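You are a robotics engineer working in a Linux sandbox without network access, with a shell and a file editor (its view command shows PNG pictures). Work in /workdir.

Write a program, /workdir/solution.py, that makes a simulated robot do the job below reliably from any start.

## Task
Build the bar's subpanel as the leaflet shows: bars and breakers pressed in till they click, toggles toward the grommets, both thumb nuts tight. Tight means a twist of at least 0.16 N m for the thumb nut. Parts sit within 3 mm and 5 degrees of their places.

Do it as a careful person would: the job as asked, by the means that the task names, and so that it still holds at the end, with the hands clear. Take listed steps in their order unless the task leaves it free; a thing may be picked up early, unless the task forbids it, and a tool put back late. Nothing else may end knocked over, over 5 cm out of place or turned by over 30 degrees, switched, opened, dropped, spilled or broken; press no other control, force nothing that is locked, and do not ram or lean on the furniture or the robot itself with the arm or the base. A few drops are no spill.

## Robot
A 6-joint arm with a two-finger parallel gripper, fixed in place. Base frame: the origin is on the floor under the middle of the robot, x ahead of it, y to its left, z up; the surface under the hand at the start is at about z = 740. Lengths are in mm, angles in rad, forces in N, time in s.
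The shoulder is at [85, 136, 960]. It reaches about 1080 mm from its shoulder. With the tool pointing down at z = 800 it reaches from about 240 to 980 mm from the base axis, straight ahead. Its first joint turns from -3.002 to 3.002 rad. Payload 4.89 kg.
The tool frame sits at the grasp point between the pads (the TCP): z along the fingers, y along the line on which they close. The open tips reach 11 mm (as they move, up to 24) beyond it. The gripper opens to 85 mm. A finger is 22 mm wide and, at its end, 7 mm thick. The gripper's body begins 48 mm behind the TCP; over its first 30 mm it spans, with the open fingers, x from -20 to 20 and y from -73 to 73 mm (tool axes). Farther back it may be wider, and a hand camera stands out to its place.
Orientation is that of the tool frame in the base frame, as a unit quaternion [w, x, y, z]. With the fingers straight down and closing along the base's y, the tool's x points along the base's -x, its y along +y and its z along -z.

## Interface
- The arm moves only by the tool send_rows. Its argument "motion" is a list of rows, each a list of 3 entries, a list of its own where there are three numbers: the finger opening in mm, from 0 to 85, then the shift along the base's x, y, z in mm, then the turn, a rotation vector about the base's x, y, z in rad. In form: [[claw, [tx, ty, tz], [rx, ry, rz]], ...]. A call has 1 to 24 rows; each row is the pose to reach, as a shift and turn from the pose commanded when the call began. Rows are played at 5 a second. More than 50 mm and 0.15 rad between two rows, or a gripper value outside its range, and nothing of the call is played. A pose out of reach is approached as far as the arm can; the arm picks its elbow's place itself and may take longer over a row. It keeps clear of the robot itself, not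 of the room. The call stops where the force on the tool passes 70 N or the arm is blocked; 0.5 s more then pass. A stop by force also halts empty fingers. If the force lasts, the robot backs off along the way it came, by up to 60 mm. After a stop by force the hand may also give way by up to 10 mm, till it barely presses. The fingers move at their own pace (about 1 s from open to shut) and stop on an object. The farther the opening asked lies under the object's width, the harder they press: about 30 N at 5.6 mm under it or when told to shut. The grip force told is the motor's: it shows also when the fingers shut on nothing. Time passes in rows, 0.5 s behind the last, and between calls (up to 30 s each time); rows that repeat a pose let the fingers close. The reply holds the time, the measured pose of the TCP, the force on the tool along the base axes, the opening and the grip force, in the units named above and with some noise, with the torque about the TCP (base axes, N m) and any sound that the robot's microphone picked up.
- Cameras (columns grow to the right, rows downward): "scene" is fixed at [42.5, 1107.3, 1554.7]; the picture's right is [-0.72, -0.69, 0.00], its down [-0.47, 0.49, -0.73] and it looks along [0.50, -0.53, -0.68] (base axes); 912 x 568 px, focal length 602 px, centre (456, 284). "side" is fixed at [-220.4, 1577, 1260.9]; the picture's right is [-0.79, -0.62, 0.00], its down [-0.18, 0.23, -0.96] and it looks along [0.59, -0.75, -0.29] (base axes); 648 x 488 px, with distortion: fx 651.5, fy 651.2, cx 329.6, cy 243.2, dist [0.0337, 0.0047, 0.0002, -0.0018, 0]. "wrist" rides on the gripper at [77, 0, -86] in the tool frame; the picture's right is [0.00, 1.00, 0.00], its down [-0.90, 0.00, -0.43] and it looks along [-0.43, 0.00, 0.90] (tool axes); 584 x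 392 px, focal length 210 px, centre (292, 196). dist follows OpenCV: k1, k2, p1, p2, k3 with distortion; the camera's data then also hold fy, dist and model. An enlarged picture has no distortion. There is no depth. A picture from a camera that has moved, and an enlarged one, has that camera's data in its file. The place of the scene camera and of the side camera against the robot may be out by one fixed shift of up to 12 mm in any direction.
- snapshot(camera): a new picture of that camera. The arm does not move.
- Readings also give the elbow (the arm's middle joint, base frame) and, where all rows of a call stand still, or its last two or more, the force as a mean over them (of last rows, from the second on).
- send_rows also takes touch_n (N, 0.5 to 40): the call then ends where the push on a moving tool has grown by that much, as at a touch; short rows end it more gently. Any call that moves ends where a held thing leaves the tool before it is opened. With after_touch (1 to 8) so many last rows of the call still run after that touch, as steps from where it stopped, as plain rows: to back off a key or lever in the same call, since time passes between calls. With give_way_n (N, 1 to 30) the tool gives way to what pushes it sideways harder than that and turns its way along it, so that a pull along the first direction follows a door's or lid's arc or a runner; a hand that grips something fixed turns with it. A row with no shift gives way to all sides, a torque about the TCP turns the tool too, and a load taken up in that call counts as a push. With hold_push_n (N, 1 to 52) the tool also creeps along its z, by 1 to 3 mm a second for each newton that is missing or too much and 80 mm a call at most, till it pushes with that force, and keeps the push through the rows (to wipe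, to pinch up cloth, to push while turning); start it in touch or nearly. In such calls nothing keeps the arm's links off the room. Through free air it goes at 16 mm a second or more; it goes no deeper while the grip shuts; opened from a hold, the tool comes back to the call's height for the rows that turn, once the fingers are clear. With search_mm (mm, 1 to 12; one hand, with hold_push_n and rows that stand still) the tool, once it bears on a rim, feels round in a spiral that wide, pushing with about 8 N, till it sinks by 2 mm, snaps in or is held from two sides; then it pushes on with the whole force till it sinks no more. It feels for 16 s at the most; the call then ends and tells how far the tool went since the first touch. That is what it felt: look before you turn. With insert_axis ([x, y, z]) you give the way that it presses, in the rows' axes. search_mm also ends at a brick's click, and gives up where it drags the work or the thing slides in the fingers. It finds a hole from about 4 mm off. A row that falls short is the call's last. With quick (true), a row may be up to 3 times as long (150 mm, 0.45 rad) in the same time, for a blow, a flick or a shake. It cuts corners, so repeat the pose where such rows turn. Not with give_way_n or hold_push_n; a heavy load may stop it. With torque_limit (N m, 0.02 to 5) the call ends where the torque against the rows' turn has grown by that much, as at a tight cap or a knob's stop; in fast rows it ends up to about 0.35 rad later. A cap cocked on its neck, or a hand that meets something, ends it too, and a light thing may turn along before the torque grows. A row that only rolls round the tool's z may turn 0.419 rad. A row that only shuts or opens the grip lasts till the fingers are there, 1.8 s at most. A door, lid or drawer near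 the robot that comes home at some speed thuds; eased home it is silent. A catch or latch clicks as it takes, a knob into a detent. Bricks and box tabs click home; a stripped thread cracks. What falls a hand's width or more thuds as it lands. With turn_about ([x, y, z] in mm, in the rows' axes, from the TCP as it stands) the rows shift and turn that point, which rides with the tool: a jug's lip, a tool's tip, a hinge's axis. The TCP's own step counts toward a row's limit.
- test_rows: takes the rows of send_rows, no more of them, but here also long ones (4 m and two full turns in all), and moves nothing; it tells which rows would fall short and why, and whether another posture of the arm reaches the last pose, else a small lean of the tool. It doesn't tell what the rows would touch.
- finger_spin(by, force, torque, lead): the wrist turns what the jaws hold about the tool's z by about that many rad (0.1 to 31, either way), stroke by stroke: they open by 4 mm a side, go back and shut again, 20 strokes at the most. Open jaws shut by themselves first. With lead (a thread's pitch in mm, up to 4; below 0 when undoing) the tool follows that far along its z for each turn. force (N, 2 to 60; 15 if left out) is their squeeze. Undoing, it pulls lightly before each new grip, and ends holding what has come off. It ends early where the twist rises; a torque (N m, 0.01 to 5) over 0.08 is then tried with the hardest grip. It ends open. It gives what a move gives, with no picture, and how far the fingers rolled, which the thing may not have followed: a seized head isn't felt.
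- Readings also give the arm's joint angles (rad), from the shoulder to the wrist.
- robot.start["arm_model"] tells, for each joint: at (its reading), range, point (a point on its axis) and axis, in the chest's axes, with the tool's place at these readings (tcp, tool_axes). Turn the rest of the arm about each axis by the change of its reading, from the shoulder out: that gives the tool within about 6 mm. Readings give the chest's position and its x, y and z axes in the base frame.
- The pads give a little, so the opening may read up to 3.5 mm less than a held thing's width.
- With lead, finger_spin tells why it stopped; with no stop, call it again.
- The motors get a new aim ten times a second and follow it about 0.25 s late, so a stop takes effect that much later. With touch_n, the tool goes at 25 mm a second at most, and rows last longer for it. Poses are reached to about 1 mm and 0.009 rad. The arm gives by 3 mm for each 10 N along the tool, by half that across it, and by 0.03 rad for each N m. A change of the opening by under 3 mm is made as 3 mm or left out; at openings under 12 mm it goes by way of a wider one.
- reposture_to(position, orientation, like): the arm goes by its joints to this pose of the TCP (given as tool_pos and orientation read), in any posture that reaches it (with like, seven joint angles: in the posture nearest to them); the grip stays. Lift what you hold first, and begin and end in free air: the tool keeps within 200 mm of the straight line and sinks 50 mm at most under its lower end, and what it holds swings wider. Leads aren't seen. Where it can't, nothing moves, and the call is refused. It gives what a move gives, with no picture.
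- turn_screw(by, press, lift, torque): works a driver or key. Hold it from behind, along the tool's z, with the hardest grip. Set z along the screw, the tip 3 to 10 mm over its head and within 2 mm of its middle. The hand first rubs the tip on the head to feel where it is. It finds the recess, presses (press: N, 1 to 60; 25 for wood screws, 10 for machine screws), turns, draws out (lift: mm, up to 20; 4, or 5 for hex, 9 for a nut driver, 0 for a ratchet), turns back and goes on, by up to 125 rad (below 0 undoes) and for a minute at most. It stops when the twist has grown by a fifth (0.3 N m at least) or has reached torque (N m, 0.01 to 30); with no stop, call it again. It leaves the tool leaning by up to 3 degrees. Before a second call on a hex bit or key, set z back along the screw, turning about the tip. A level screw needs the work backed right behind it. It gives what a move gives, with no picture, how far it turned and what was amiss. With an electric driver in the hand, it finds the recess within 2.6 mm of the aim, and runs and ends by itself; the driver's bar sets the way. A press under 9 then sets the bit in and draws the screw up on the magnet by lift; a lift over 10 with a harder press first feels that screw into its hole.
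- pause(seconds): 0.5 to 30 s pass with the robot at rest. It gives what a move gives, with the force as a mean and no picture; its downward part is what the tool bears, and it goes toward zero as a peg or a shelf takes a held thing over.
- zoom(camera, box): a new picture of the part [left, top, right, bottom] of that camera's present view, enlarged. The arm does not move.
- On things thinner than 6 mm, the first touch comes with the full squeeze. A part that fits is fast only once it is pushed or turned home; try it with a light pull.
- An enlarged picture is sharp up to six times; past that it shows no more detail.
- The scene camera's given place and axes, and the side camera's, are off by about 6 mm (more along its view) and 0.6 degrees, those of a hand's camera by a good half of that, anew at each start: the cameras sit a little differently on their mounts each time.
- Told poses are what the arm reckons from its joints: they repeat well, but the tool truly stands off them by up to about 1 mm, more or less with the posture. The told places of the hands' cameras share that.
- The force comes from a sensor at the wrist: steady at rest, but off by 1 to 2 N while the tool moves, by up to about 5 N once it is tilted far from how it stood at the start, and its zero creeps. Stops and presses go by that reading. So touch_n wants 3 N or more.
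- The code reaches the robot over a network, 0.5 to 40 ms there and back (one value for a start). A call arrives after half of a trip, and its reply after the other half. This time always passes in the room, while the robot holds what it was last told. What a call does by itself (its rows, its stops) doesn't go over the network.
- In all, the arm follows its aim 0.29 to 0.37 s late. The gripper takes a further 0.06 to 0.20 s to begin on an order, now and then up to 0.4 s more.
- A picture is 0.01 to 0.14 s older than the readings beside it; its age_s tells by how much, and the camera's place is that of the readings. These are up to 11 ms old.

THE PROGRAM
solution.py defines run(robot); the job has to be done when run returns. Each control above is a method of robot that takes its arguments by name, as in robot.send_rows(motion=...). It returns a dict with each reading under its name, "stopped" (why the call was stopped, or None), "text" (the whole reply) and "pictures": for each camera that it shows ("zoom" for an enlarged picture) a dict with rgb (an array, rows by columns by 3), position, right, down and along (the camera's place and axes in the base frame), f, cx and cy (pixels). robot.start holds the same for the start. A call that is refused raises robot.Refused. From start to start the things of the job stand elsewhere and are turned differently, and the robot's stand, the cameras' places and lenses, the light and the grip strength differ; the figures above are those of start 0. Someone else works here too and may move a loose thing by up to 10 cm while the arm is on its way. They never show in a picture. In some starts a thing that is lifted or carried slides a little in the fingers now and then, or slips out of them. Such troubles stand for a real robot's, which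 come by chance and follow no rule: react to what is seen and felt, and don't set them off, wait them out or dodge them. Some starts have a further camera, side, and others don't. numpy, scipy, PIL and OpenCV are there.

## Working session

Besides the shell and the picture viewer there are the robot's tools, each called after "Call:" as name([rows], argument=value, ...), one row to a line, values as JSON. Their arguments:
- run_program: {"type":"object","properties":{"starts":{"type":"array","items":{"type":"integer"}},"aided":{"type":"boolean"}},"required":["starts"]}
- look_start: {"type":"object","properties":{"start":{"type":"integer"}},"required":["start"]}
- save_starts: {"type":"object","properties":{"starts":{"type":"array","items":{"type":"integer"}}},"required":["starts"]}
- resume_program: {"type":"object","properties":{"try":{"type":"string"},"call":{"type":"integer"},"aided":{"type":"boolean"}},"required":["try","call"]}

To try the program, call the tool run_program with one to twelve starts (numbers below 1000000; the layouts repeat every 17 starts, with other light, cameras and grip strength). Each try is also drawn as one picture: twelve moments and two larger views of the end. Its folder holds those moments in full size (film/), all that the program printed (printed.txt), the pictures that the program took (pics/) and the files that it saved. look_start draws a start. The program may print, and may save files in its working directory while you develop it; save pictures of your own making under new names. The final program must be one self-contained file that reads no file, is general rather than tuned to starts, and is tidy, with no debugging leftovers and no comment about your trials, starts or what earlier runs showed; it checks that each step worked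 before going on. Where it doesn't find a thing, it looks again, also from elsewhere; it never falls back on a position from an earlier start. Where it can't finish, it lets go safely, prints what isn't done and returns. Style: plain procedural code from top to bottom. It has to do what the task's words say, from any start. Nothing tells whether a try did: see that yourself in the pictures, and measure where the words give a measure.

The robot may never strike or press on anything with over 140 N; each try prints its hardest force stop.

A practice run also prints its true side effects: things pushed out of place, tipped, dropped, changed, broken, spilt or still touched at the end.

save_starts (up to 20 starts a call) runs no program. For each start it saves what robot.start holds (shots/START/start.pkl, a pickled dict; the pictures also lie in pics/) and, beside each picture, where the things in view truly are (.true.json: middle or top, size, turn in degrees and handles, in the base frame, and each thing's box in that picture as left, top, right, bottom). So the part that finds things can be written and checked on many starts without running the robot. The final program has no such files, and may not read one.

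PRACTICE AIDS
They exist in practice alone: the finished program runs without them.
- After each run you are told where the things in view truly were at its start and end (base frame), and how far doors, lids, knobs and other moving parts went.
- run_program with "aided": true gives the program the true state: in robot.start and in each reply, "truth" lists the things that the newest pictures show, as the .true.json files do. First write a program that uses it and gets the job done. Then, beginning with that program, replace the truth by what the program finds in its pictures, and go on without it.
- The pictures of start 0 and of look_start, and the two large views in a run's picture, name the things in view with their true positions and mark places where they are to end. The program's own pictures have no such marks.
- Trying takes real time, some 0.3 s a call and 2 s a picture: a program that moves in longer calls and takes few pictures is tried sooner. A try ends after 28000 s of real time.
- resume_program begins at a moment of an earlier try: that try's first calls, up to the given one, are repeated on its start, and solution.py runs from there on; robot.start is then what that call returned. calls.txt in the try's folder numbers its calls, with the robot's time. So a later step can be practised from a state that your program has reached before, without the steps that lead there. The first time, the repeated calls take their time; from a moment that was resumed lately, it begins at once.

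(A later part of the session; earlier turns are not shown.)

```bash
cd /workdir && wc -l src/*.py && cat src/0_head.py src/a_geom.py src/b_shapes.py
```

```text
    20 src/0_head.py
    46 src/a_geom.py
   139 src/b_shapes.py
   120 src/c_edges.py
   110 src/d_boxes.py
   243 src/e_search.py
   162 src/f_arm.py
   128 src/g_travel.py
    84 src/h_survey.py
   138 src/i_parts.py
   100 src/j_overview.py
   206 src/k_plan.py
   107 src/l_hands.py
   204 src/m_fit.py
   101 src/n_again.py
    95 src/o_job.py
  2003 total
"""Builds the bar's subpanel: bars, breakers, grommets, cover and thumb nuts, in the leaflet's order.

Every thing is a small model of blocks and rods that is fitted to the hand camera's pictures.
Parts that lie on their side are first stood up on a free spot of the bench. Each part is then
taken from above, measured in the hand, put in its place and checked there.
Lengths are in mm, forces in N; a pose is a 4 x 4 matrix in the robot's base frame.
"""
from types import SimpleNamespace

import cv2
import numpy as np
from scipy import ndimage
from scipy.spatial.transform import Rotation

S = SimpleNamespace()
UP = np.array([0.0, 0.0, 1.0])


class Trouble(Exception):
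    """A step did not work out as planned."""
# ---------------------------------------------------------------- frames


def rot(axis, degrees):
    return Rotation.from_euler(axis, degrees, degrees=True).as_matrix()


def frame(R=None, p=(0, 0, 0)):
    T = np.eye(4)
    if R is not None:
        T[:3, :3] = R
    T[:3, 3] = p
    return T


def inv(T):
    return frame(T[:3, :3].T, -T[:3, :3].T @ T[:3, 3])


def apply(T, points):
    return np.asarray(points, float) @ T[:3, :3].T + T[:3, 3]


def shifted(T, by):
    return frame(T[:3, :3], T[:3, 3] + by)


def nudged(T, step):
    """T moved in its own axes by a shift and a rotation vector."""
    return T @ frame(Rotation.from_rotvec(step[3:]).as_matrix(), step[:3])


def turn_of(R):
    return Rotation.from_matrix(R[:3, :3]).as_rotvec()


def angle_between(A, B):
    return np.degrees(np.linalg.norm(turn_of(A[:3, :3].T @ B[:3, :3])))


def unit(v):
    return v / (np.linalg.norm(v, axis=-1, keepdims=True) + 1e-12)


def heading(v):
    return np.degrees(np.arctan2(v[1], v[0]))
# ---------------------------------------------------------------- the things of the job

NOTHING, BLACK, GREY, RED, BLUE, YELLOW, WHITE, ORANGE, BRASS, METAL, COPPER, DIM = range(12)
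BRIGHTNESS = np.array([0.85, 0.2, 0.6, 0.5, 0.45, 0.75, 0.95, 0.5, 0.8, 0.9, 0.75, 0.35])


def block(x, y, z, paint):
    """A row of centre, half sizes, round axis (-1 for none) and paint. A single number spans -n to n."""
    spans = np.array([(-s, s) if np.isscalar(s) else s for s in (x, y, z)], float)
    return [*spans.mean(1), *np.abs(spans[:, 1] - spans[:, 0]) / 2, -1, paint]


def rod(centre, radius, half_length, axis, paint):
    return [*centre, *np.where(np.arange(3) == axis, half_length, radius), axis, paint]


def enclosure_solids():
    """x runs to the right and y to the back, seen from the wall with the grommet notches."""
    solids = [block(115, (77.1, 80), (0, 55), GREY), block(113, 78, (0, 3), DIM),
              block(37.7, (-80, -77.1), (0, 55), GREY), block(115, (-80, -77.1), (0, 29), GREY),
              block(91.5, 38, (0, 10.7), BLACK), block(88.2, (9.8, 30.2), (0, 11.6), COPPER)]
    for s in (-1, 1):
        solids += [block((s * 112.1, s * 115), 80, (0, 55), GREY),
                   block((s * 62.4, s * 115), (-80, -77.1), (0, 55), GREY),
                   block((s * 95.2, s * 113), 8.9, (0, 54.8), GREY),
                   block((s * 115, s * 137), 10, (0, 3), GREY),
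                   block((s * 20.2, s * 79.9), (52.6, 67.6), (0, 33.1), BLACK),
                   block(91.5, (s * 38, s * 40.5), (0, 18), BLACK),
                   rod((s * 102, 0, 60), 3, 9.6, 2, METAL)]
        solids += [rod((s * 50 + k * 19, 60.1, 32), 2, 10.4, 2, BLACK) for k in (-1, 1)]
    return solids + [block((k * 25.4 - 1, k * 25.4 + 1), (13.1, 26.9), (0, 22.9), COPPER) for k in range(-3, 4)]


def breaker_solids(half, toggle, cap):
    """The toggle is toward -y, the slot for the stab under +y."""
    return [block(half, 35.85, (0, 42.3), BLACK), block(half - 0.1, 21.7, (41, 58.2), cap),
            block(toggle, (-16.7, -9.3), (57, 68.2), BLACK),
            rod((0, -28, 7.6), 2.2, half + 0.1, 0, METAL), rod((0, 28, 33.7), 2.2, half + 0.1, 0, METAL)]


def bar_solids():
    return ([block(26.8, 6.6, (0, 14.2), METAL)]
            + [rod((k * 9, 0, 6.5), 2.1, 6.65, 1, BLACK) for k in (-1, 0, 1)]
            + [rod((k * 9, 0, 13), 3.4, 3.6, 2, METAL) for k in (-1, 0, 1)]
            + [rod((k * 19, 0, 7.1), 2.5, 7.15, 2, BLACK) for k in (-1, 1)])


def grommet_solids():
    return [block(15.6, (2.3, 7.9), (0, 29), ORANGE), block(15.6, (-7.9, -2.3), (0, 29), ORANGE),
            block(11.2, 2.4, (3.4, 29), ORANGE), rod((0, 0, 15.3), 8, 7.95, 1, BLACK)]


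def nut_solids():
    return [rod((0, 0, 11), 8.9, 11, 2, BRASS), rod((0, 0, 27.5), 12, 5.5, 2, BRASS),
            rod((0, 0, 16.5), 3.2, 16.55, 2, BLACK)]


def cover_solids():
    solids = []
    for s in (-1, 1):
        solids += [block(21.2, (s * 50.6, s * 57.4), (2, 20.5), BLACK), block(114.8, (s * 23.2, s * 79.9), (0, 3), GREY),
                   block((s * 89.7, s * 114.8), 23.2, (0, 3), GREY), rod((s * 102, 0, 1.5), 3.8, 1.55, 2, BLACK)]
    return solids


def resting(solids, R):
    """The pose in which the solids, turned by R, rest on the level z = 0 with their middle over the origin."""
    solids = np.array(solids, float)
    down = np.abs(R[2]) * solids[:, 3:6]
    drop = down.sum(1)
    for m in np.flatnonzero(solids[:, 6] >= 0):
        along = down[m, int(solids[m, 6])]
        drop[m] = along + np.sqrt(max(0, (down[m] ** 2).sum() - along ** 2))
    middle = R @ ((solids[:, :3] - solids[:, 3:6]).min(0) + (solids[:, :3] + solids[:, 3:6]).max(0)) / 2
    return frame(R, [-middle[0], -middle[1], -(solids[:, :3] @ R[2] - drop).min()])


def grip(axis, x, y, z, floor=None, fits=False, liking=0):
    """Two opposite faces of a block, across the axis. The pads stay above floor; fits marks a grip for the assembly."""
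    shape = np.array(block(x, y, z, NOTHING))
    return dict(axis=axis, centre=shape[:3], half=shape[3:6], width=2 * shape[3 + axis], floor=floor, fits=fits, liking=liking)


def kind_of(solids, mark, usual, unusual=(), grips=(), alike=1, **assembly):
    """A kind of thing: its solids, the ways in which it can rest, its grips and the number of turns that look alike.

    The mark gives it away: a paint (NOTHING for dark dots), the paint around it, its height and its width.
    For the assembly: at hover above its place it is above all its neighbours, at entry it is still free, and
    below seat it has found its way in. It is pushed in the grip with push; the finger tips may press on its spot.
    """
    solids = np.array(solids, float)
    low, high = (solids[:, :3] - solids[:, 3:6]).min(0), (solids[:, :3] + solids[:, 3:6]).max(0)
    return dict(solids=solids, mark=mark, middle=(low + high) / 2, radius=np.linalg.norm(high - low) / 2,
                usual=[resting(solids, R) for R in usual], unusual=[resting(solids, R) for R in unusual],
                grips=grips, alike=alike, looks={}, grasps={}, **assembly)


def breaker_kind(half, toggle, cap):
    return kind_of(breaker_solids(half, toggle, cap), (BLACK, WHITE, 45, 35) if cap == WHITE else (cap, BLACK, 25, 18),
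                   [rot("y", 90), rot("y", -90), np.eye(3)], [rot("x", 90), rot("x", -90)],
                   [grip(1, half, 21.7, (42.3, 58.2), 43.3, True), grip(1, half, 35.85, (0, 42.3), liking=0.2),
                    grip(2, half, (-2, 20), (0, 58.2)), grip(0, half, 30, (10, 55))],
                   hover=78, entry=16, seat=4, push=34, spot=(0, 8, 58.2), clicks=True)


KINDS = {
    "enclosure": kind_of(enclosure_solids(), None, [np.eye(3)]),
    "red breaker": breaker_kind(12, 5.5, RED),
    "blue breaker": breaker_kind(12, 5.5, BLUE),
    "yellow breaker": breaker_kind(12, 5.5, YELLOW),
    "grommet": kind_of(grommet_solids(), (ORANGE, ORANGE, 20, 14), [np.eye(3), rot("x", 90)], [rot("y", 90), rot("x", 180)],
                       [grip(1, 12, 7.9, (9, 29), 9, True), grip(0, 15.6, 7.9, (0, 29)), grip(2, 12, 7.9, (0, 29)),
                        grip(1, 15.6, 7.9, (0, 29))],
                       alike=2, hover=45, entry=34, seat=3, push=8, spot=(0, 0, 29), clicks=False),
    "cover": kind_of(cover_solids(), (YELLOW, GREY, 15, 14), [np.eye(3)], [],
                     [grip(axis, 21.2, (s * 50.6, s * 57.4), (3, 20.5), 4.5, True, axis) for axis in (1, 0) for s in (-1, 1)],
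                     alike=2, hover=40, entry=28, seat=3, push=2, spot=None, clicks=False),
    "main breaker": breaker_kind(24.8, 19, WHITE),
    "thumb nut": kind_of(nut_solids(), (BRASS, BRASS, 15, 16), [rot("x", 82.2), np.eye(3)], [rot("x", 180)],
                         [grip(0, 12, 1, (22, 33), 23.5, True), grip(0, 12, 1, (22, 33)),
                          grip(0, 8.9, 1, (2, 20), liking=-0.3), grip(2, 8, 8, (0, 33), liking=-0.3)],
                         alike=12, hover=35, entry=17, seat=9.3, push=2, spot=None, clicks=False),
    "bar": kind_of(bar_solids(), (NOTHING, METAL, 13, 24), [rot("x", 90), np.eye(3)], [rot("x", 180), rot("y", 90)],
                   [grip(0, 26.8, 6.6, (0, 14.2), 2, True), grip(0, 26.8, 6.6, (0, 14.2)), grip(1, 12, 6.6, (0, 14.2)),
                    grip(2, 12, 6.6, (0, 16.6))],
                   alike=2, hover=42, entry=14, seat=5, push=10, spot=(0, 0, 16.6), clicks=True),
}
KINDS["cover"]["usual"].insert(0, shifted(KINDS["cover"]["usual"][0], 12 * UP))  # on its wooden rest

# The leaflet's steps: each part with its place in the enclosure. The silver bar goes left, the brass one right.
STEPS = [
    ("bar", (-50, 60.1, 33.1)), ("bar", (50, 60.1, 33.1)),
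    ("main breaker", (-63.5, 0, 11.6)),
    ("red breaker", (-25.4, 0, 11.6)), ("blue breaker", (0, 0, 11.6)), ("yellow breaker", (25.4, 0, 11.6)),
    ("blue breaker", (50.8, 0, 11.6)), ("red breaker", (76.2, 0, 11.6)),
    ("grommet", (-50, -78.55, 25.6)), ("grommet", (50, -78.55, 25.6)),
    ("cover", (0, 0, 55)),
    ("thumb nut", (-102, 0, 58)), ("thumb nut", (102, 0, 58)),
]
```

```bash
cd /workdir && cat src/c_edges.py src/d_boxes.py src/e_search.py
```

```text
# ---------------------------------------------------------------- fitting shapes to pictures


def cast(solids, eye, rays):
    """The first hit of each ray: its distance, the solid's number (-1 for none) and the normal."""
    origin = eye - solids[:, :3]
    half, round_axis = solids[:, 3:6], solids[:, 6].astype(int)
    rays = np.where(np.abs(rays) < 1e-9, 1e-9, rays)
    mid, span = -origin / rays[:, None], half / np.abs(rays[:, None])
    near, far = mid - span, mid + span
    for m in np.flatnonzero(round_axis >= 0):
        cross = [k for k in range(3) if k != round_axis[m]]
        o, d = origin[m, cross], rays[:, cross]
        a, b = (d * d).sum(1), d @ o
        disc = b * b - a * (o @ o - half[m, cross[0]] ** 2)
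        root = np.sqrt(np.maximum(disc, 0))
        near[:, m, cross] = np.where(disc > 0, (-b - root) / a, 1e9)[:, None]
        far[:, m, cross] = ((-b + root) / a)[:, None]
    enter = near.max(2)
    enter[(enter > far.min(2)) | (enter < 0)] = 1e9
    which = enter.argmin(1)
    rows = np.arange(len(rays))
    depth, face = enter[rows, which], near[rows, which].argmax(1)
    normal = np.zeros_like(rays)
    normal[rows, face] = -np.sign(rays[rows, face])
    curved = (round_axis[which] >= 0) & (face != round_axis[which]) & (depth < 1e9)
    radial = origin[which[curved]] + rays[curved] * depth[curved, None]
    radial[np.arange(len(radial)), round_axis[which[curved]]] = 0
    normal[curved] = unit(radial)
    return depth, np.where(depth < 1e9, which, -1), normal


def outline(solids, eye, step):
    """Points along the solids' edges and round sides, with their directions and solids."""
    points, tangents, owners = [], [], []
    axes = np.eye(3)
    for m, solid in enumerate(solids):
        centre, half, round_axis = solid[:3], solid[3:6], int(solid[6])
        local = eye - centre
        for k in range(3) if round_axis < 0 else [round_axis]:
            i, j = (k + 1) % 3, (k + 2) % 3
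            if round_axis < 0:
                offsets = [a * half[i] * axes[i] + b * half[j] * axes[j] for a in (-1, 1) for b in (-1, 1)
                           if a * local[i] > half[i] or b * local[j] > half[j]]
            else:
                toward = np.arctan2(local[j], local[i])
                spread = np.arccos(min(1, half[i] / (np.hypot(local[i], local[j]) + 1e-9)))
                offsets = [half[i] * (np.cos(a) * axes[i] + np.sin(a) * axes[j])
                           for a in (toward - spread, toward + spread)]
                a = np.linspace(0, 2 * np.pi, max(8, int(6.3 * half[i] / step)), endpoint=False)[:, None] + 0.2
                for end in (-1, 1) if half[k] > 0.3 else (np.sign(local[k]),):
                    points.append(centre + end * half[k] * axes[k] + half[i] * (np.cos(a) * axes[i] + np.sin(a) * axes[j]))
                    tangents.append(np.cos(a) * axes[j] - np.sin(a) * axes[i])
                    owners += [m] * len(a)
            if half[k] < 2.1:
                continue
            count = max(1, int(2 * (half[k] - 1) / step))
            run = ((np.arange(count) + 0.5) / count * 2 - 1)[:, None] * (half[k] - 1) * axes[k]
            for offset in offsets:
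                points.append(centre + offset + run)
                tangents.append(np.tile(axes[k], (count, 1)))
                owners += [m] * count
    return np.vstack(points), np.vstack(tangents), np.array(owners)


def seen_edges(solids, eye, up, step):
    """The edge points that show from eye, with the step in brightness expected across each."""
    points, tangents, owners = outline(solids, eye, step)
    reach = np.linalg.norm(points - eye, axis=1)
    across = unit(np.cross(points - eye, tangents))
    sides = [cast(solids, eye, unit(points + s * 0.35 * across - eye)) for s in (-1, 1)]
    (d0, m0, n0), (d1, m1, n1) = sides
    paint = [np.where(m < 0, NOTHING, solids[m, 7]).astype(int) for m in (m0, m1)]
    differs = (paint[0] != paint[1]) | ((n0 * n1).sum(1) < 0.7) | (np.abs(d0 - d1) > 4)
    keep = differs & (np.minimum(d0, d1) > reach - np.where(solids[owners, 6] < 0, 2.5, 4)) & ((m0 == owners) | (m1 == owners))
    shade = [BRIGHTNESS[p] * np.where(p == NOTHING, 1, 0.6 + 0.4 * (n @ up)) for p, n in zip(paint, (n0, n1))]
    return points[keep], tangents[keep], owners[keep], (shade[1] - shade[0])[keep], (np.maximum(d0, d1) > 1e8)[keep]


def project(view, points):
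    local = apply(inv(view["pose"]), points)
    return local[..., :2] / np.maximum(local[..., 2:], 1e-3) * view["f"] + view["centre"]


def sample(image, pixels):
    flat = pixels.reshape(-1, pixels.shape[-2], 2).astype(np.float32)
    values = cv2.remap(image, flat, None, cv2.INTER_LINEAR, borderMode=cv2.BORDER_REPLICATE)
    return values.reshape(pixels.shape[:-1] + image.shape[2:])


def in_picture(view, pixels, margin=3):
    height, width = view["tone"].shape[:2]
    return ((pixels > margin) & (pixels < [width - 1 - margin, height - 1 - margin])).all(-1)


def match_edges(view, points, tangents, contrast, window):
    """Looks across each edge point, window mm to either side, for the picture's edge.

    Gives the edge's pixel, its normal, its strength and the pixels per mm there.
    """
    pixels = project(view, points)
    along = unit(project(view, points + 0.5 * tangents) - pixels)
    normal = np.stack([-along[:, 1], along[:, 0]], 1)
    scale = view["f"] / np.maximum(apply(inv(view["pose"]), points)[:, 2], 1)
    count = int(np.clip(2 * window * np.median(scale), 4, 90))
    steps = np.arange(-count - 2, count + 3) * 0.5
    line = pixels[:, None] + steps[:, None] * normal[:, None]
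    profile = sum(sample(view["tone"], line + s * along[:, None]) for s in (-1.5, 0, 1.5)) / 3
    slope = profile[:, 2:] - profile[:, :-2]
    grey = slope.mean(2)
    strength = np.sqrt(grey ** 2 + 2 * ((slope - grey[..., None]) ** 2).mean(2))
    against = (np.abs(contrast) > 0.15)[:, None] & (grey * contrast[:, None] < 0)
    strength = strength * np.where(against, 0.3, 1)
    inner = strength[:, 1:-1]
    peaks = np.where((inner >= strength[:, :-2]) & (inner >= strength[:, 2:]), inner, 0)
    best = (np.sqrt(peaks) * np.exp(-0.6 * (steps[2:-2] / steps[-3]) ** 2)).argmax(1)
    rows = np.arange(len(points))
    a, b, c = (strength[rows, best + k] for k in range(3))
    offset = steps[2:-2][best] + 0.25 * np.clip((a - c) / np.minimum(a - 2 * b + c, -1e-6), -1, 1)
    return pixels + offset[:, None] * normal, normal, peaks[rows, best] * in_picture(view, pixels), scale
# ---------------------------------------------------------------- room taken by things and by the hand

NO_BOXES = np.zeros((0, 15))
CAMERA = (77, 0, -86)


def boxes_of(solids, T):
    """Rows of centre, half sizes and the nine entries of the axes, for solids at pose T."""
    solids = np.asarray(solids, float)
    return np.hstack([apply(T, solids[:, :3]), solids[:, 3:6], np.tile(T[:3, :3].ravel(), (len(solids), 1))])


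def tip_reach(gap):
    """How far the finger tips stand beyond the TCP at this opening."""
    return np.sqrt(57.5 ** 2 - (gap / 2 - 5.7) ** 2) - 33.3


def hand_boxes(gap):
    """The gripper in tool axes; the first two boxes are the pads."""
    tip, inner = tip_reach(gap), gap / 2
    boxes = [boxes_of([block(11, (s * inner, s * (inner + 7.5)), (tip - 37.5, tip), BLACK) for s in (-1, 1)], frame())]
    swing = np.arctan2(tip + 33.3, inner - 5.7) - np.radians(57.4)
    crank = np.array([30.6 + 31.8 * np.cos(swing), -83.5 + 31.8 * np.sin(swing)])
    joint, heel = np.array([inner + 7.5, tip - 44.5]), np.array([inner + 25.5, tip - 51])
    links = [((13.2, -77.5), joint, 19.5, 5), (crank, heel, 13.5, 6), ((30.6, -83.5), crank, 9, 7),
             (joint, heel, 9, 6), (joint + (4, 0), (inner + 7.5, tip - 19), 7.5, 3.5)]
    for s in (-1, 1):
        for a, b, width, thick in links:
            a, b = np.array([0, s * a[0], a[1]]), np.array([0, s * b[0], b[1]])
            T = frame(rot("x", heading((b - a)[1:])), (a + b) / 2)
            boxes.append(boxes_of([block(width, np.linalg.norm(b - a) / 2 + thick, thick, BLACK)], T))
    boxes.append(boxes_of([block(20, 22, (-80, -48), BLACK), block(31, 38, (-110, -66), BLACK),
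                           block((-60, -30), 19, (-120, -72), BLACK), block((30, 80), 10, (-124, -100), BLACK)], frame()))
    boxes.append(boxes_of([block(21, 21, (-26, -1), BLACK)], frame(rot("y", -25.5), CAMERA)))
    return np.vstack(boxes)


def placed(boxes, poses):
    """The boxes carried along to each of the poses."""
    R = poses[..., None, :3, :3]
    centres = (R @ boxes[:, :3, None])[..., 0] + poses[..., None, :3, 3]
    axes = (R @ boxes[:, 6:].reshape(-1, 3, 3)).reshape(centres.shape[:-1] + (9,))
    return np.concatenate([centres, np.broadcast_to(boxes[:, 3:6], centres.shape), axes], -1)


def in_box_axes(points, boxes):
    axes = boxes[:, 6:].reshape(-1, 3, 3)
    local = points @ axes.transpose(1, 0, 2).reshape(3, -1)
    return local.reshape(points.shape[:-1] + (len(boxes), 3)) - np.einsum("mi,mij->mj", boxes[:, :3], axes)


def point_gaps(points, boxes):
    """Distance from each point to each box, below zero inside it."""
    outside = np.abs(in_box_axes(points, boxes)) - boxes[:, 3:6]
    return np.sqrt((np.maximum(outside, 0) ** 2).sum(-1)) + np.minimum(outside.max(-1), 0)


def room_around(points, boxes):
    """Distance from each point to the nearest box."""
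    return np.concatenate([point_gaps(some, boxes).min(1) for some in np.array_split(points, 1 + len(points) // 1000)])


def box_gaps(first, second):
    """The widest gap that any separating plane leaves between the boxes of each pair."""
    A, B = (b[:, 6:].reshape(-1, 3, 3).transpose(0, 2, 1) for b in (first, second))
    crossed = np.cross(A[:, :, None], B[:, None]).reshape(-1, 9, 3)
    axes = unit(np.concatenate([A, B, np.where((np.abs(crossed) < 1e-3).all(-1, keepdims=True), A[:, :1], crossed)], 1))
    spread = sum(np.abs(axes @ M.transpose(0, 2, 1)) @ b[:, 3:6, None] for M, b in ((A, first), (B, second)))
    return (np.abs(axes @ (second[:, :3] - first[:, :3])[:, :, None]) - spread).max((1, 2))


def hidden(view, points, boxes):
    """Whether one of the boxes, or the hand, is between the camera and each point."""
    boxes = np.vstack([boxes, view["hand"]])
    eye = in_box_axes(view["pose"][:3, 3], boxes)
    rays = in_box_axes(points, boxes) - eye
    rays = np.where(np.abs(rays) < 1e-9, 1e-9, rays)
    mid, span = -eye / rays, boxes[:, 3:6] / np.abs(rays)
    enter = (mid - span).max(-1)
    return ((enter < (mid + span).min(-1)) & (enter > 0) & (enter < 0.995)).any(-1)


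def grown(boxes, by):
    return np.hstack([boxes[:, :3], boxes[:, 3:6] + by, boxes[:, 6:]])


def least_gaps(poses, shapes, boxes, limit):
    """At each pose, the least distance (up to limit) from the shapes that it carries to the boxes."""
    if len(poses) > 60:
        return np.concatenate([least_gaps(some, shapes, boxes, limit) for some in np.array_split(poses, 1 + len(poses) // 60)])
    moved = placed(shapes, poses)
    span = np.linalg.norm(shapes[:, 3:6], axis=1)
    boxes = boxes[(point_gaps(poses[:, :3, 3], boxes) < (np.linalg.norm(shapes[:, :3], axis=1) + span).max() + limit).any(0)]
    least = np.full(len(poses), float(limit))
    k, m, n = np.nonzero(point_gaps(moved[..., :3], boxes) - span[:, None] < limit)
    if len(k):
        np.minimum.at(least, k, box_gaps(moved[k, m], boxes[n]))
    return least


def lowest(boxes):
    return boxes[..., 2] - (np.abs(boxes[..., 12:]) * boxes[..., 3:6]).sum(-1)


def middle_of(thing):
    return apply(thing["pose"], KINDS[thing["kind"]]["middle"])


def thing_boxes(things):
    return np.vstack([NO_BOXES] + [boxes_of(KINDS[t["kind"]]["solids"], t["pose"]) for t in things if t["pose"] is not None])
# ---------------------------------------------------------------- exact poses from edges


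def edge_terms(view, kind, T, window, blockers):
    """The kind's visible edge points at pose T, each with the edge that the picture has next to it."""
    eye = apply(inv(T), view["pose"][:3, 3])
    points, tangents, _, contrast, _ = seen_edges(kind["solids"], eye, T[2, :3], np.clip(kind["radius"] / 22, 1.2, 5))
    world = apply(T, points)
    keep = in_picture(view, project(view, world))
    keep[keep] = ~hidden(view, world[keep], blockers)
    if keep.sum() < 6:
        return None
    found = match_edges(view, world[keep], tangents[keep] @ T[:3, :3].T, contrast[keep], window)
    return (points[keep], *found, keep.mean())


def edge_errors(view, T, terms):
    points, pixels, normal, _, scale, _ = terms
    return ((project(view, apply(T, points)) - pixels) * normal).sum(1) / scale


def edge_weights(terms, errors, window):
    return np.minimum(terms[3] / 0.04, 1) / (1 + (errors / (0.3 * window)) ** 2) ** 2


def fit(views, name, T, windows, freedom, blockers=NO_BOXES, axes=np.eye(3)):
    """Moves the pose T till the kind's edges lie on those in the views.

    freedom tells how far T may be out along (mm) and about (degrees) the given axes.
    Gives the pose, the share of the visible edges that were found, and the share that is visible.
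    """
    kind = KINDS[name]
    pivot = frame(axes, apply(T, kind["middle"]))
    in_pivot = inv(pivot) @ T
    prior = np.diag(1 / (np.array(freedom, float) * np.repeat([1, np.pi / 180], 3) + 1e-6) ** 2)
    state, quality, visible = np.zeros(6), 0.0, 0.0
    for window in windows:
        T = nudged(pivot, state) @ in_pivot
        seen = [(v, terms) for v in views for terms in [edge_terms(v, kind, T, window, blockers)] if terms]
        if not seen:
            return T, 0.0, 0.0
        trials = [nudged(pivot, state + d) @ in_pivot for d in np.vstack([np.zeros(6), 1e-4 * np.eye(6)])]
        errors, *moved = [np.concatenate([edge_errors(v, P, terms) for v, terms in seen]) for P in trials]
        J = (np.array(moved) - errors).T / 1e-4
        terms = [np.concatenate([t[k] for _, t in seen]) for k in range(5)]
        step = np.zeros(6)
        for _ in range(6):
            weights = edge_weights(terms, errors + J @ step, window) / max(0.7, window) ** 2
            step = -np.linalg.solve(J.T @ (J * weights[:, None]) + prior, J.T @ (weights * errors) + prior @ state)
        state = state + step
        near = np.abs(errors + J @ step) < 0.45 + 0.5 / terms[4]
        quality, visible = np.mean(near * np.minimum(terms[3] / 0.03, 1)), max(t[5] for _, t in seen)
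    return nudged(pivot, state) @ in_pivot, quality, visible


# ---------------------------------------------------------------- finding things in pictures


def ramp(values, zero, one):
    return np.clip((values - zero) / (one - zero), 0, 1)


def paint_maps(view):
    """For each paint, how well each pixel suits it (0 to 255); the bright bench top serves as white."""
    if "paints" not in view:
        rgb = cv2.GaussianBlur(view["rgb"].astype(np.float32), (0, 0), 0.7)
        small = rgb[::4, ::4].reshape(-1, 3)
        pale = small[small.min(1) >= np.percentile(small.min(1), 85)]
        hue, saturation, value = cv2.split(cv2.cvtColor(rgb / np.median(pale, 0).astype(np.float32), cv2.COLOR_RGB2HSV))
        vivid = ramp(saturation, 0.3, 0.5) * ramp(value * saturation, 0.08, 0.16)

        def tint(centre, width):
            return vivid * ramp(np.abs((hue - centre + 180) % 360 - 180), width + 8, width)

        maps = np.zeros((12,) + hue.shape, np.float32)
        maps[BLACK] = (1 - vivid) * ramp(value, 0.58, 0.38)
        maps[DIM] = (1 - vivid) * ramp(value, 0.8, 0.6)
        maps[GREY] = (1 - vivid) * ramp(value, 0.15, 0.35) * ramp(value, 1.0, 0.85)
        maps[WHITE] = (1 - vivid) * ramp(value, 0.4, 0.7)
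        maps[METAL] = np.maximum((1 - vivid) * ramp(value, 0.25, 0.45), tint(47, 12))
        maps[RED], maps[ORANGE], maps[YELLOW] = tint(356, 9), tint(21, 9), tint(50, 9)
        maps[BLUE] = tint(218, 12) * ramp(saturation, 0.45, 0.6)
        maps[BRASS] = np.maximum(tint(47, 12), 0.5 * ramp(value, 1.02, 1.12))
        maps[COPPER] = np.maximum(tint(28, 20), ramp(value, 0.9, 1.05))
        view["paints"] = (255 * maps).astype(np.uint8)
    return view["paints"]


def painted(view, paint, pixels):
    return sample(paint_maps(view)[paint], pixels) * in_picture(view, pixels) / np.float32(255)


def feature_maps(view, shrink):
    """The paint maps and six maps of edges by direction, at 1 / shrink of the picture's size."""
    if shrink not in view:
        def reduced(image):
            return cv2.resize(image, None, fx=1 / shrink, fy=1 / shrink, interpolation=cv2.INTER_AREA)

        tone = reduced(view["tone"])
        gx, gy = (cv2.Sobel(tone, cv2.CV_32F, k, 1 - k, scale=0.25) for k in (1, 0))
        edges = []
        for a in np.radians(np.arange(0, 180, 30)):
            across = np.abs(gx * np.cos(a) + gy * np.sin(a)).max(2)
            along = np.abs(gy * np.cos(a) - gx * np.sin(a)).max(2)
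            edge = np.maximum(across - along, 0).astype(np.float32)
            edges.append(cv2.GaussianBlur(255 * edge / (edge + 0.05), (0, 0), 0.7).astype(np.uint8))
        view[shrink] = np.stack([reduced(m) for m in paint_maps(view)] + edges)
    return view[shrink]


def appearance(kind, eye):
    """Sample points on the kind as seen from about eye: points, tangents, paints (0 on edges),
    groups (the paint, or 12 for points around it that should not have it) and each group's share in the score."""
    offset = eye - kind["middle"]
    key = (*np.round(unit(offset) * 5).astype(int), int(round(2 * np.log2(np.linalg.norm(offset)))))
    if key not in kind["looks"]:
        solids, radius = kind["solids"], kind["radius"]
        toward = unit(np.array(key[:3]) + [0.011, 0.007, 0.003])
        eye = kind["middle"] + toward * 2 ** (key[3] / 2)
        edges, tangents, owners, _, outer = seen_edges(solids, eye, toward, radius / 7)
        edges, tangents, owners, outer = (a[::1 + len(edges) // 130] for a in (edges, tangents, owners, outer))
        across = unit(np.cross(toward, [0.6, 0.8, 0]))
        grid = np.stack(np.meshgrid(*[np.linspace(-radius, radius, 36)] * 2), -1).reshape(-1, 2)
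        rays = unit(kind["middle"] + grid @ [across, np.cross(toward, across)] - eye)
        depth, which, _ = cast(solids, eye, rays)
        paints = np.where(which < 0, NOTHING, solids[which, 7]).astype(int)
        groups = [(edges, tangents, np.zeros(len(edges), int), np.zeros(len(edges), int))]
        for paint in np.unique(paints[paints > 0]):
            chosen = np.flatnonzero(paints == paint)
            chosen = chosen[np.linspace(0, len(chosen) - 1, min(len(chosen), 24)).astype(int)]
            groups.append((eye + rays[chosen] * depth[chosen, None], rays[chosen], paints[chosen], paints[chosen]))
        shares = np.sqrt(np.bincount(paints, minlength=12))
        shares[0] = 0
        shares = 0.5 * shares / shares.sum()
        shares[0] = 0.5
        outer &= ~np.isin(solids[owners, 7], (WHITE, METAL))
        side = unit(np.cross(edges - eye, tangents))[outer]
        inward = cast(solids, eye, unit(edges[outer] + 0.5 * side - eye))[1] >= 0
        around = edges[outer] + np.where(inward, -1, 1)[:, None] * side * (1.5 + radius / 15)
        groups.append((around, side, solids[owners[outer], 7].astype(int), np.full(len(around), 12)))
        kind["looks"][key] = [np.concatenate(column) for column in zip(*groups)] + [shares]
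    return kind["looks"][key]


def likeness(view, name, poses, shifts, step, blockers=NO_BOXES):
    """How well the kind suits the picture at each pose, moved by each of the shifts (about step apart)."""
    kind = KINDS[name]
    middle = apply(poses[0], kind["middle"])
    scale = view["f"] / max(30, apply(inv(view["pose"]), middle)[2])
    shrink = float(np.clip(2 ** (np.round(2 * np.log2(scale * step * 0.6)) / 2), 1, 16))
    maps = feature_maps(view, shrink)
    height, width = maps.shape[1:]
    slide = np.rint((project(view, middle + shifts) - project(view, middle)) / shrink).astype(np.int32)
    scores = np.zeros((len(poses), len(shifts)))
    for k, T in enumerate(poses):
        points, tangents, paints, groups, shares = appearance(kind, apply(inv(T), view["pose"][:3, 3]))
        world = apply(T, points)
        pixels = project(view, world)
        along = project(view, world + tangents @ T[:3, :3].T) - pixels
        layer = np.where(paints > 0, paints, 12 + np.rint(np.arctan2(along[:, 0], -along[:, 1]) / np.pi * 6).astype(int) % 6)
        shown = in_picture(view, pixels, 0)
        if len(blockers):
            shown &= ~hidden(view, world, blockers)
        at = np.rint((pixels[shown] + 0.5) / shrink - 0.5).astype(np.int32)
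        u, v = (np.clip(at[:, None, i] + slide[:, i], 0, size - 1) for i, size in enumerate((width, height)))
        member = (groups[shown] == np.arange(13)[:, None]).astype(np.float32)
        unseen = 0.1 * np.bincount(groups, minlength=13)[:, None] + 0.01
        means = (member @ maps[layer[shown, None], v, u] / 255 + 0.15 * unseen) / (member.sum(1, keepdims=True) + unseen)
        scores[k] = np.exp(shares @ np.log(means[:12] + 0.03)) * (1 - 0.5 * means[12])
    return scores


def on_level(view, pixels, z):
    rays = np.concatenate([(pixels - view["centre"]) / view["f"], np.ones(pixels.shape[:-1] + (1,))], -1) @ view["pose"][:3, :3].T
    return view["pose"][:3, 3] + rays * (z - view["pose"][2, 3]) / np.minimum(rays[..., 2:], -0.05)


def square(reach, step):
    line = np.arange(-round(reach / step), round(reach / step) + 1) * step
    return np.stack(np.meshgrid(line, line, [0.0]), -1).reshape(-1, 3)


def search(views, name, spot, reach, rests, step=None, blockers=NO_BOXES):
    """Tries the kind in each way of resting and at each turn within reach of a spot; gives (score, pose), best first."""
    kind = KINDS[name]
    step = step or np.clip(kind["radius"] / 13, 2, 9)
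    shifts = square(reach, step)
    count = int(np.clip(np.pi * kind["radius"] / step, 18, 72))
    found = []
    for rest in rests:
        turns = np.arange(0, 360 / (kind["alike"] if abs(rest[2, 2]) > 0.99 else 1), 360 / count)
        poses = [frame(rot("z", a), spot) @ rest for a in turns]
        scores = np.mean([likeness(v, name, poses, shifts, step, blockers) for v in views], 0)
        best = scores.max(1)
        peaks = np.flatnonzero((best >= np.roll(best, 1)) & (best >= np.roll(best, -1)))
        found += [(best[k], shifted(poses[k], shifts[scores[k].argmax()])) for k in peaks[np.argsort(-best[peaks])][:2]]
    return sorted(found, key=lambda f: -f[0])


def likely_spots(view, name, ground, blockers):
    """The places on a grid of bench points where the picture shows the paints that give the kind away."""
    kind = KINDS[name]
    inner, outer, height, width = kind["mark"]
    step = np.linalg.norm(ground[0, 1] - ground[0, 0])
    pixels = project(view, ground + height * UP)
    if inner == NOTHING:
        tone = sample(view["tone"], pixels).mean(2)
        ring = [ndimage.shift(tone, 4 / step * np.array([np.cos(a), np.sin(a)]), order=1, mode="nearest")
                for a in np.radians(np.arange(0, 360, 45))]
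        core = ramp(np.min(ring, 0) - tone, 0.02, 0.15) * 8 * in_picture(view, pixels)
    else:
        core = painted(view, inner, pixels)
    around = (2.4 if outer == WHITE else 1.2) * kind["radius"]
    score = ndimage.uniform_filter(core, int(width / step) | 1)
    score *= ndimage.uniform_filter(painted(view, outer, pixels), int(around / step) | 1) ** (1 + (outer != WHITE)) + 0.01
    score = ndimage.gaussian_filter(score, 0.2 * width / step)
    peaks = (score == ndimage.maximum_filter(score, int(min(kind["radius"], 40) / step) | 1)) & (score > 0.005)
    peaks[peaks] = ~hidden(view, ground[peaks] + height * UP, blockers)
    return list(zip(score[peaks], ground[peaks]))


def polish(views, name, T, step, blockers):
    """The best pose on a finer grid of shifts and turns around T."""
    kind = KINDS[name]
    middle, shifts = apply(T, kind["middle"]), square(3 * step, step)
    turns = np.arange(-3, 4) * np.degrees(1.3 * step / kind["radius"])
    poses = [frame(rot("z", a), middle) @ shifted(T, -middle) for a in turns]
    scores = np.mean([likeness(v, name, poses, shifts, step, blockers) for v in views], 0)
    k, m = np.unravel_index(scores.argmax(), scores.shape)
    return shifted(poses[k], shifts[m])


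def refine(views, name, T, blockers=NO_BOXES, height=1.5, tilt=0.5):
    """From a rough resting pose to an exact one; gives the pose and how well it suits the views (0 to 1)."""
    step = np.clip(KINDS[name]["radius"] / 30, 1, 2.5)
    T = polish(views, name, T, step, blockers)
    tilt = max(tilt, 4 * (name == "thumb nut"))
    T, edges, visible = fit(views, name, T, [2.5 * step, 1.5 * step, 1.2], (5, 5, height, tilt, tilt, 8), blockers)
    if name == "thumb nut" and abs(T[2, 2]) < 0.97:
        level = unit(np.cross(UP, T[:3, 2]))
        T = frame(np.column_stack([level, np.cross(T[:3, 2], level), T[:3, 2]]), T[:3, 3])
    colours = np.mean([likeness(v, name, [T], np.zeros((1, 3)), step, blockers) for v in views])
    return T, np.sqrt(edges * colours) * min(1, visible / 0.5)
```

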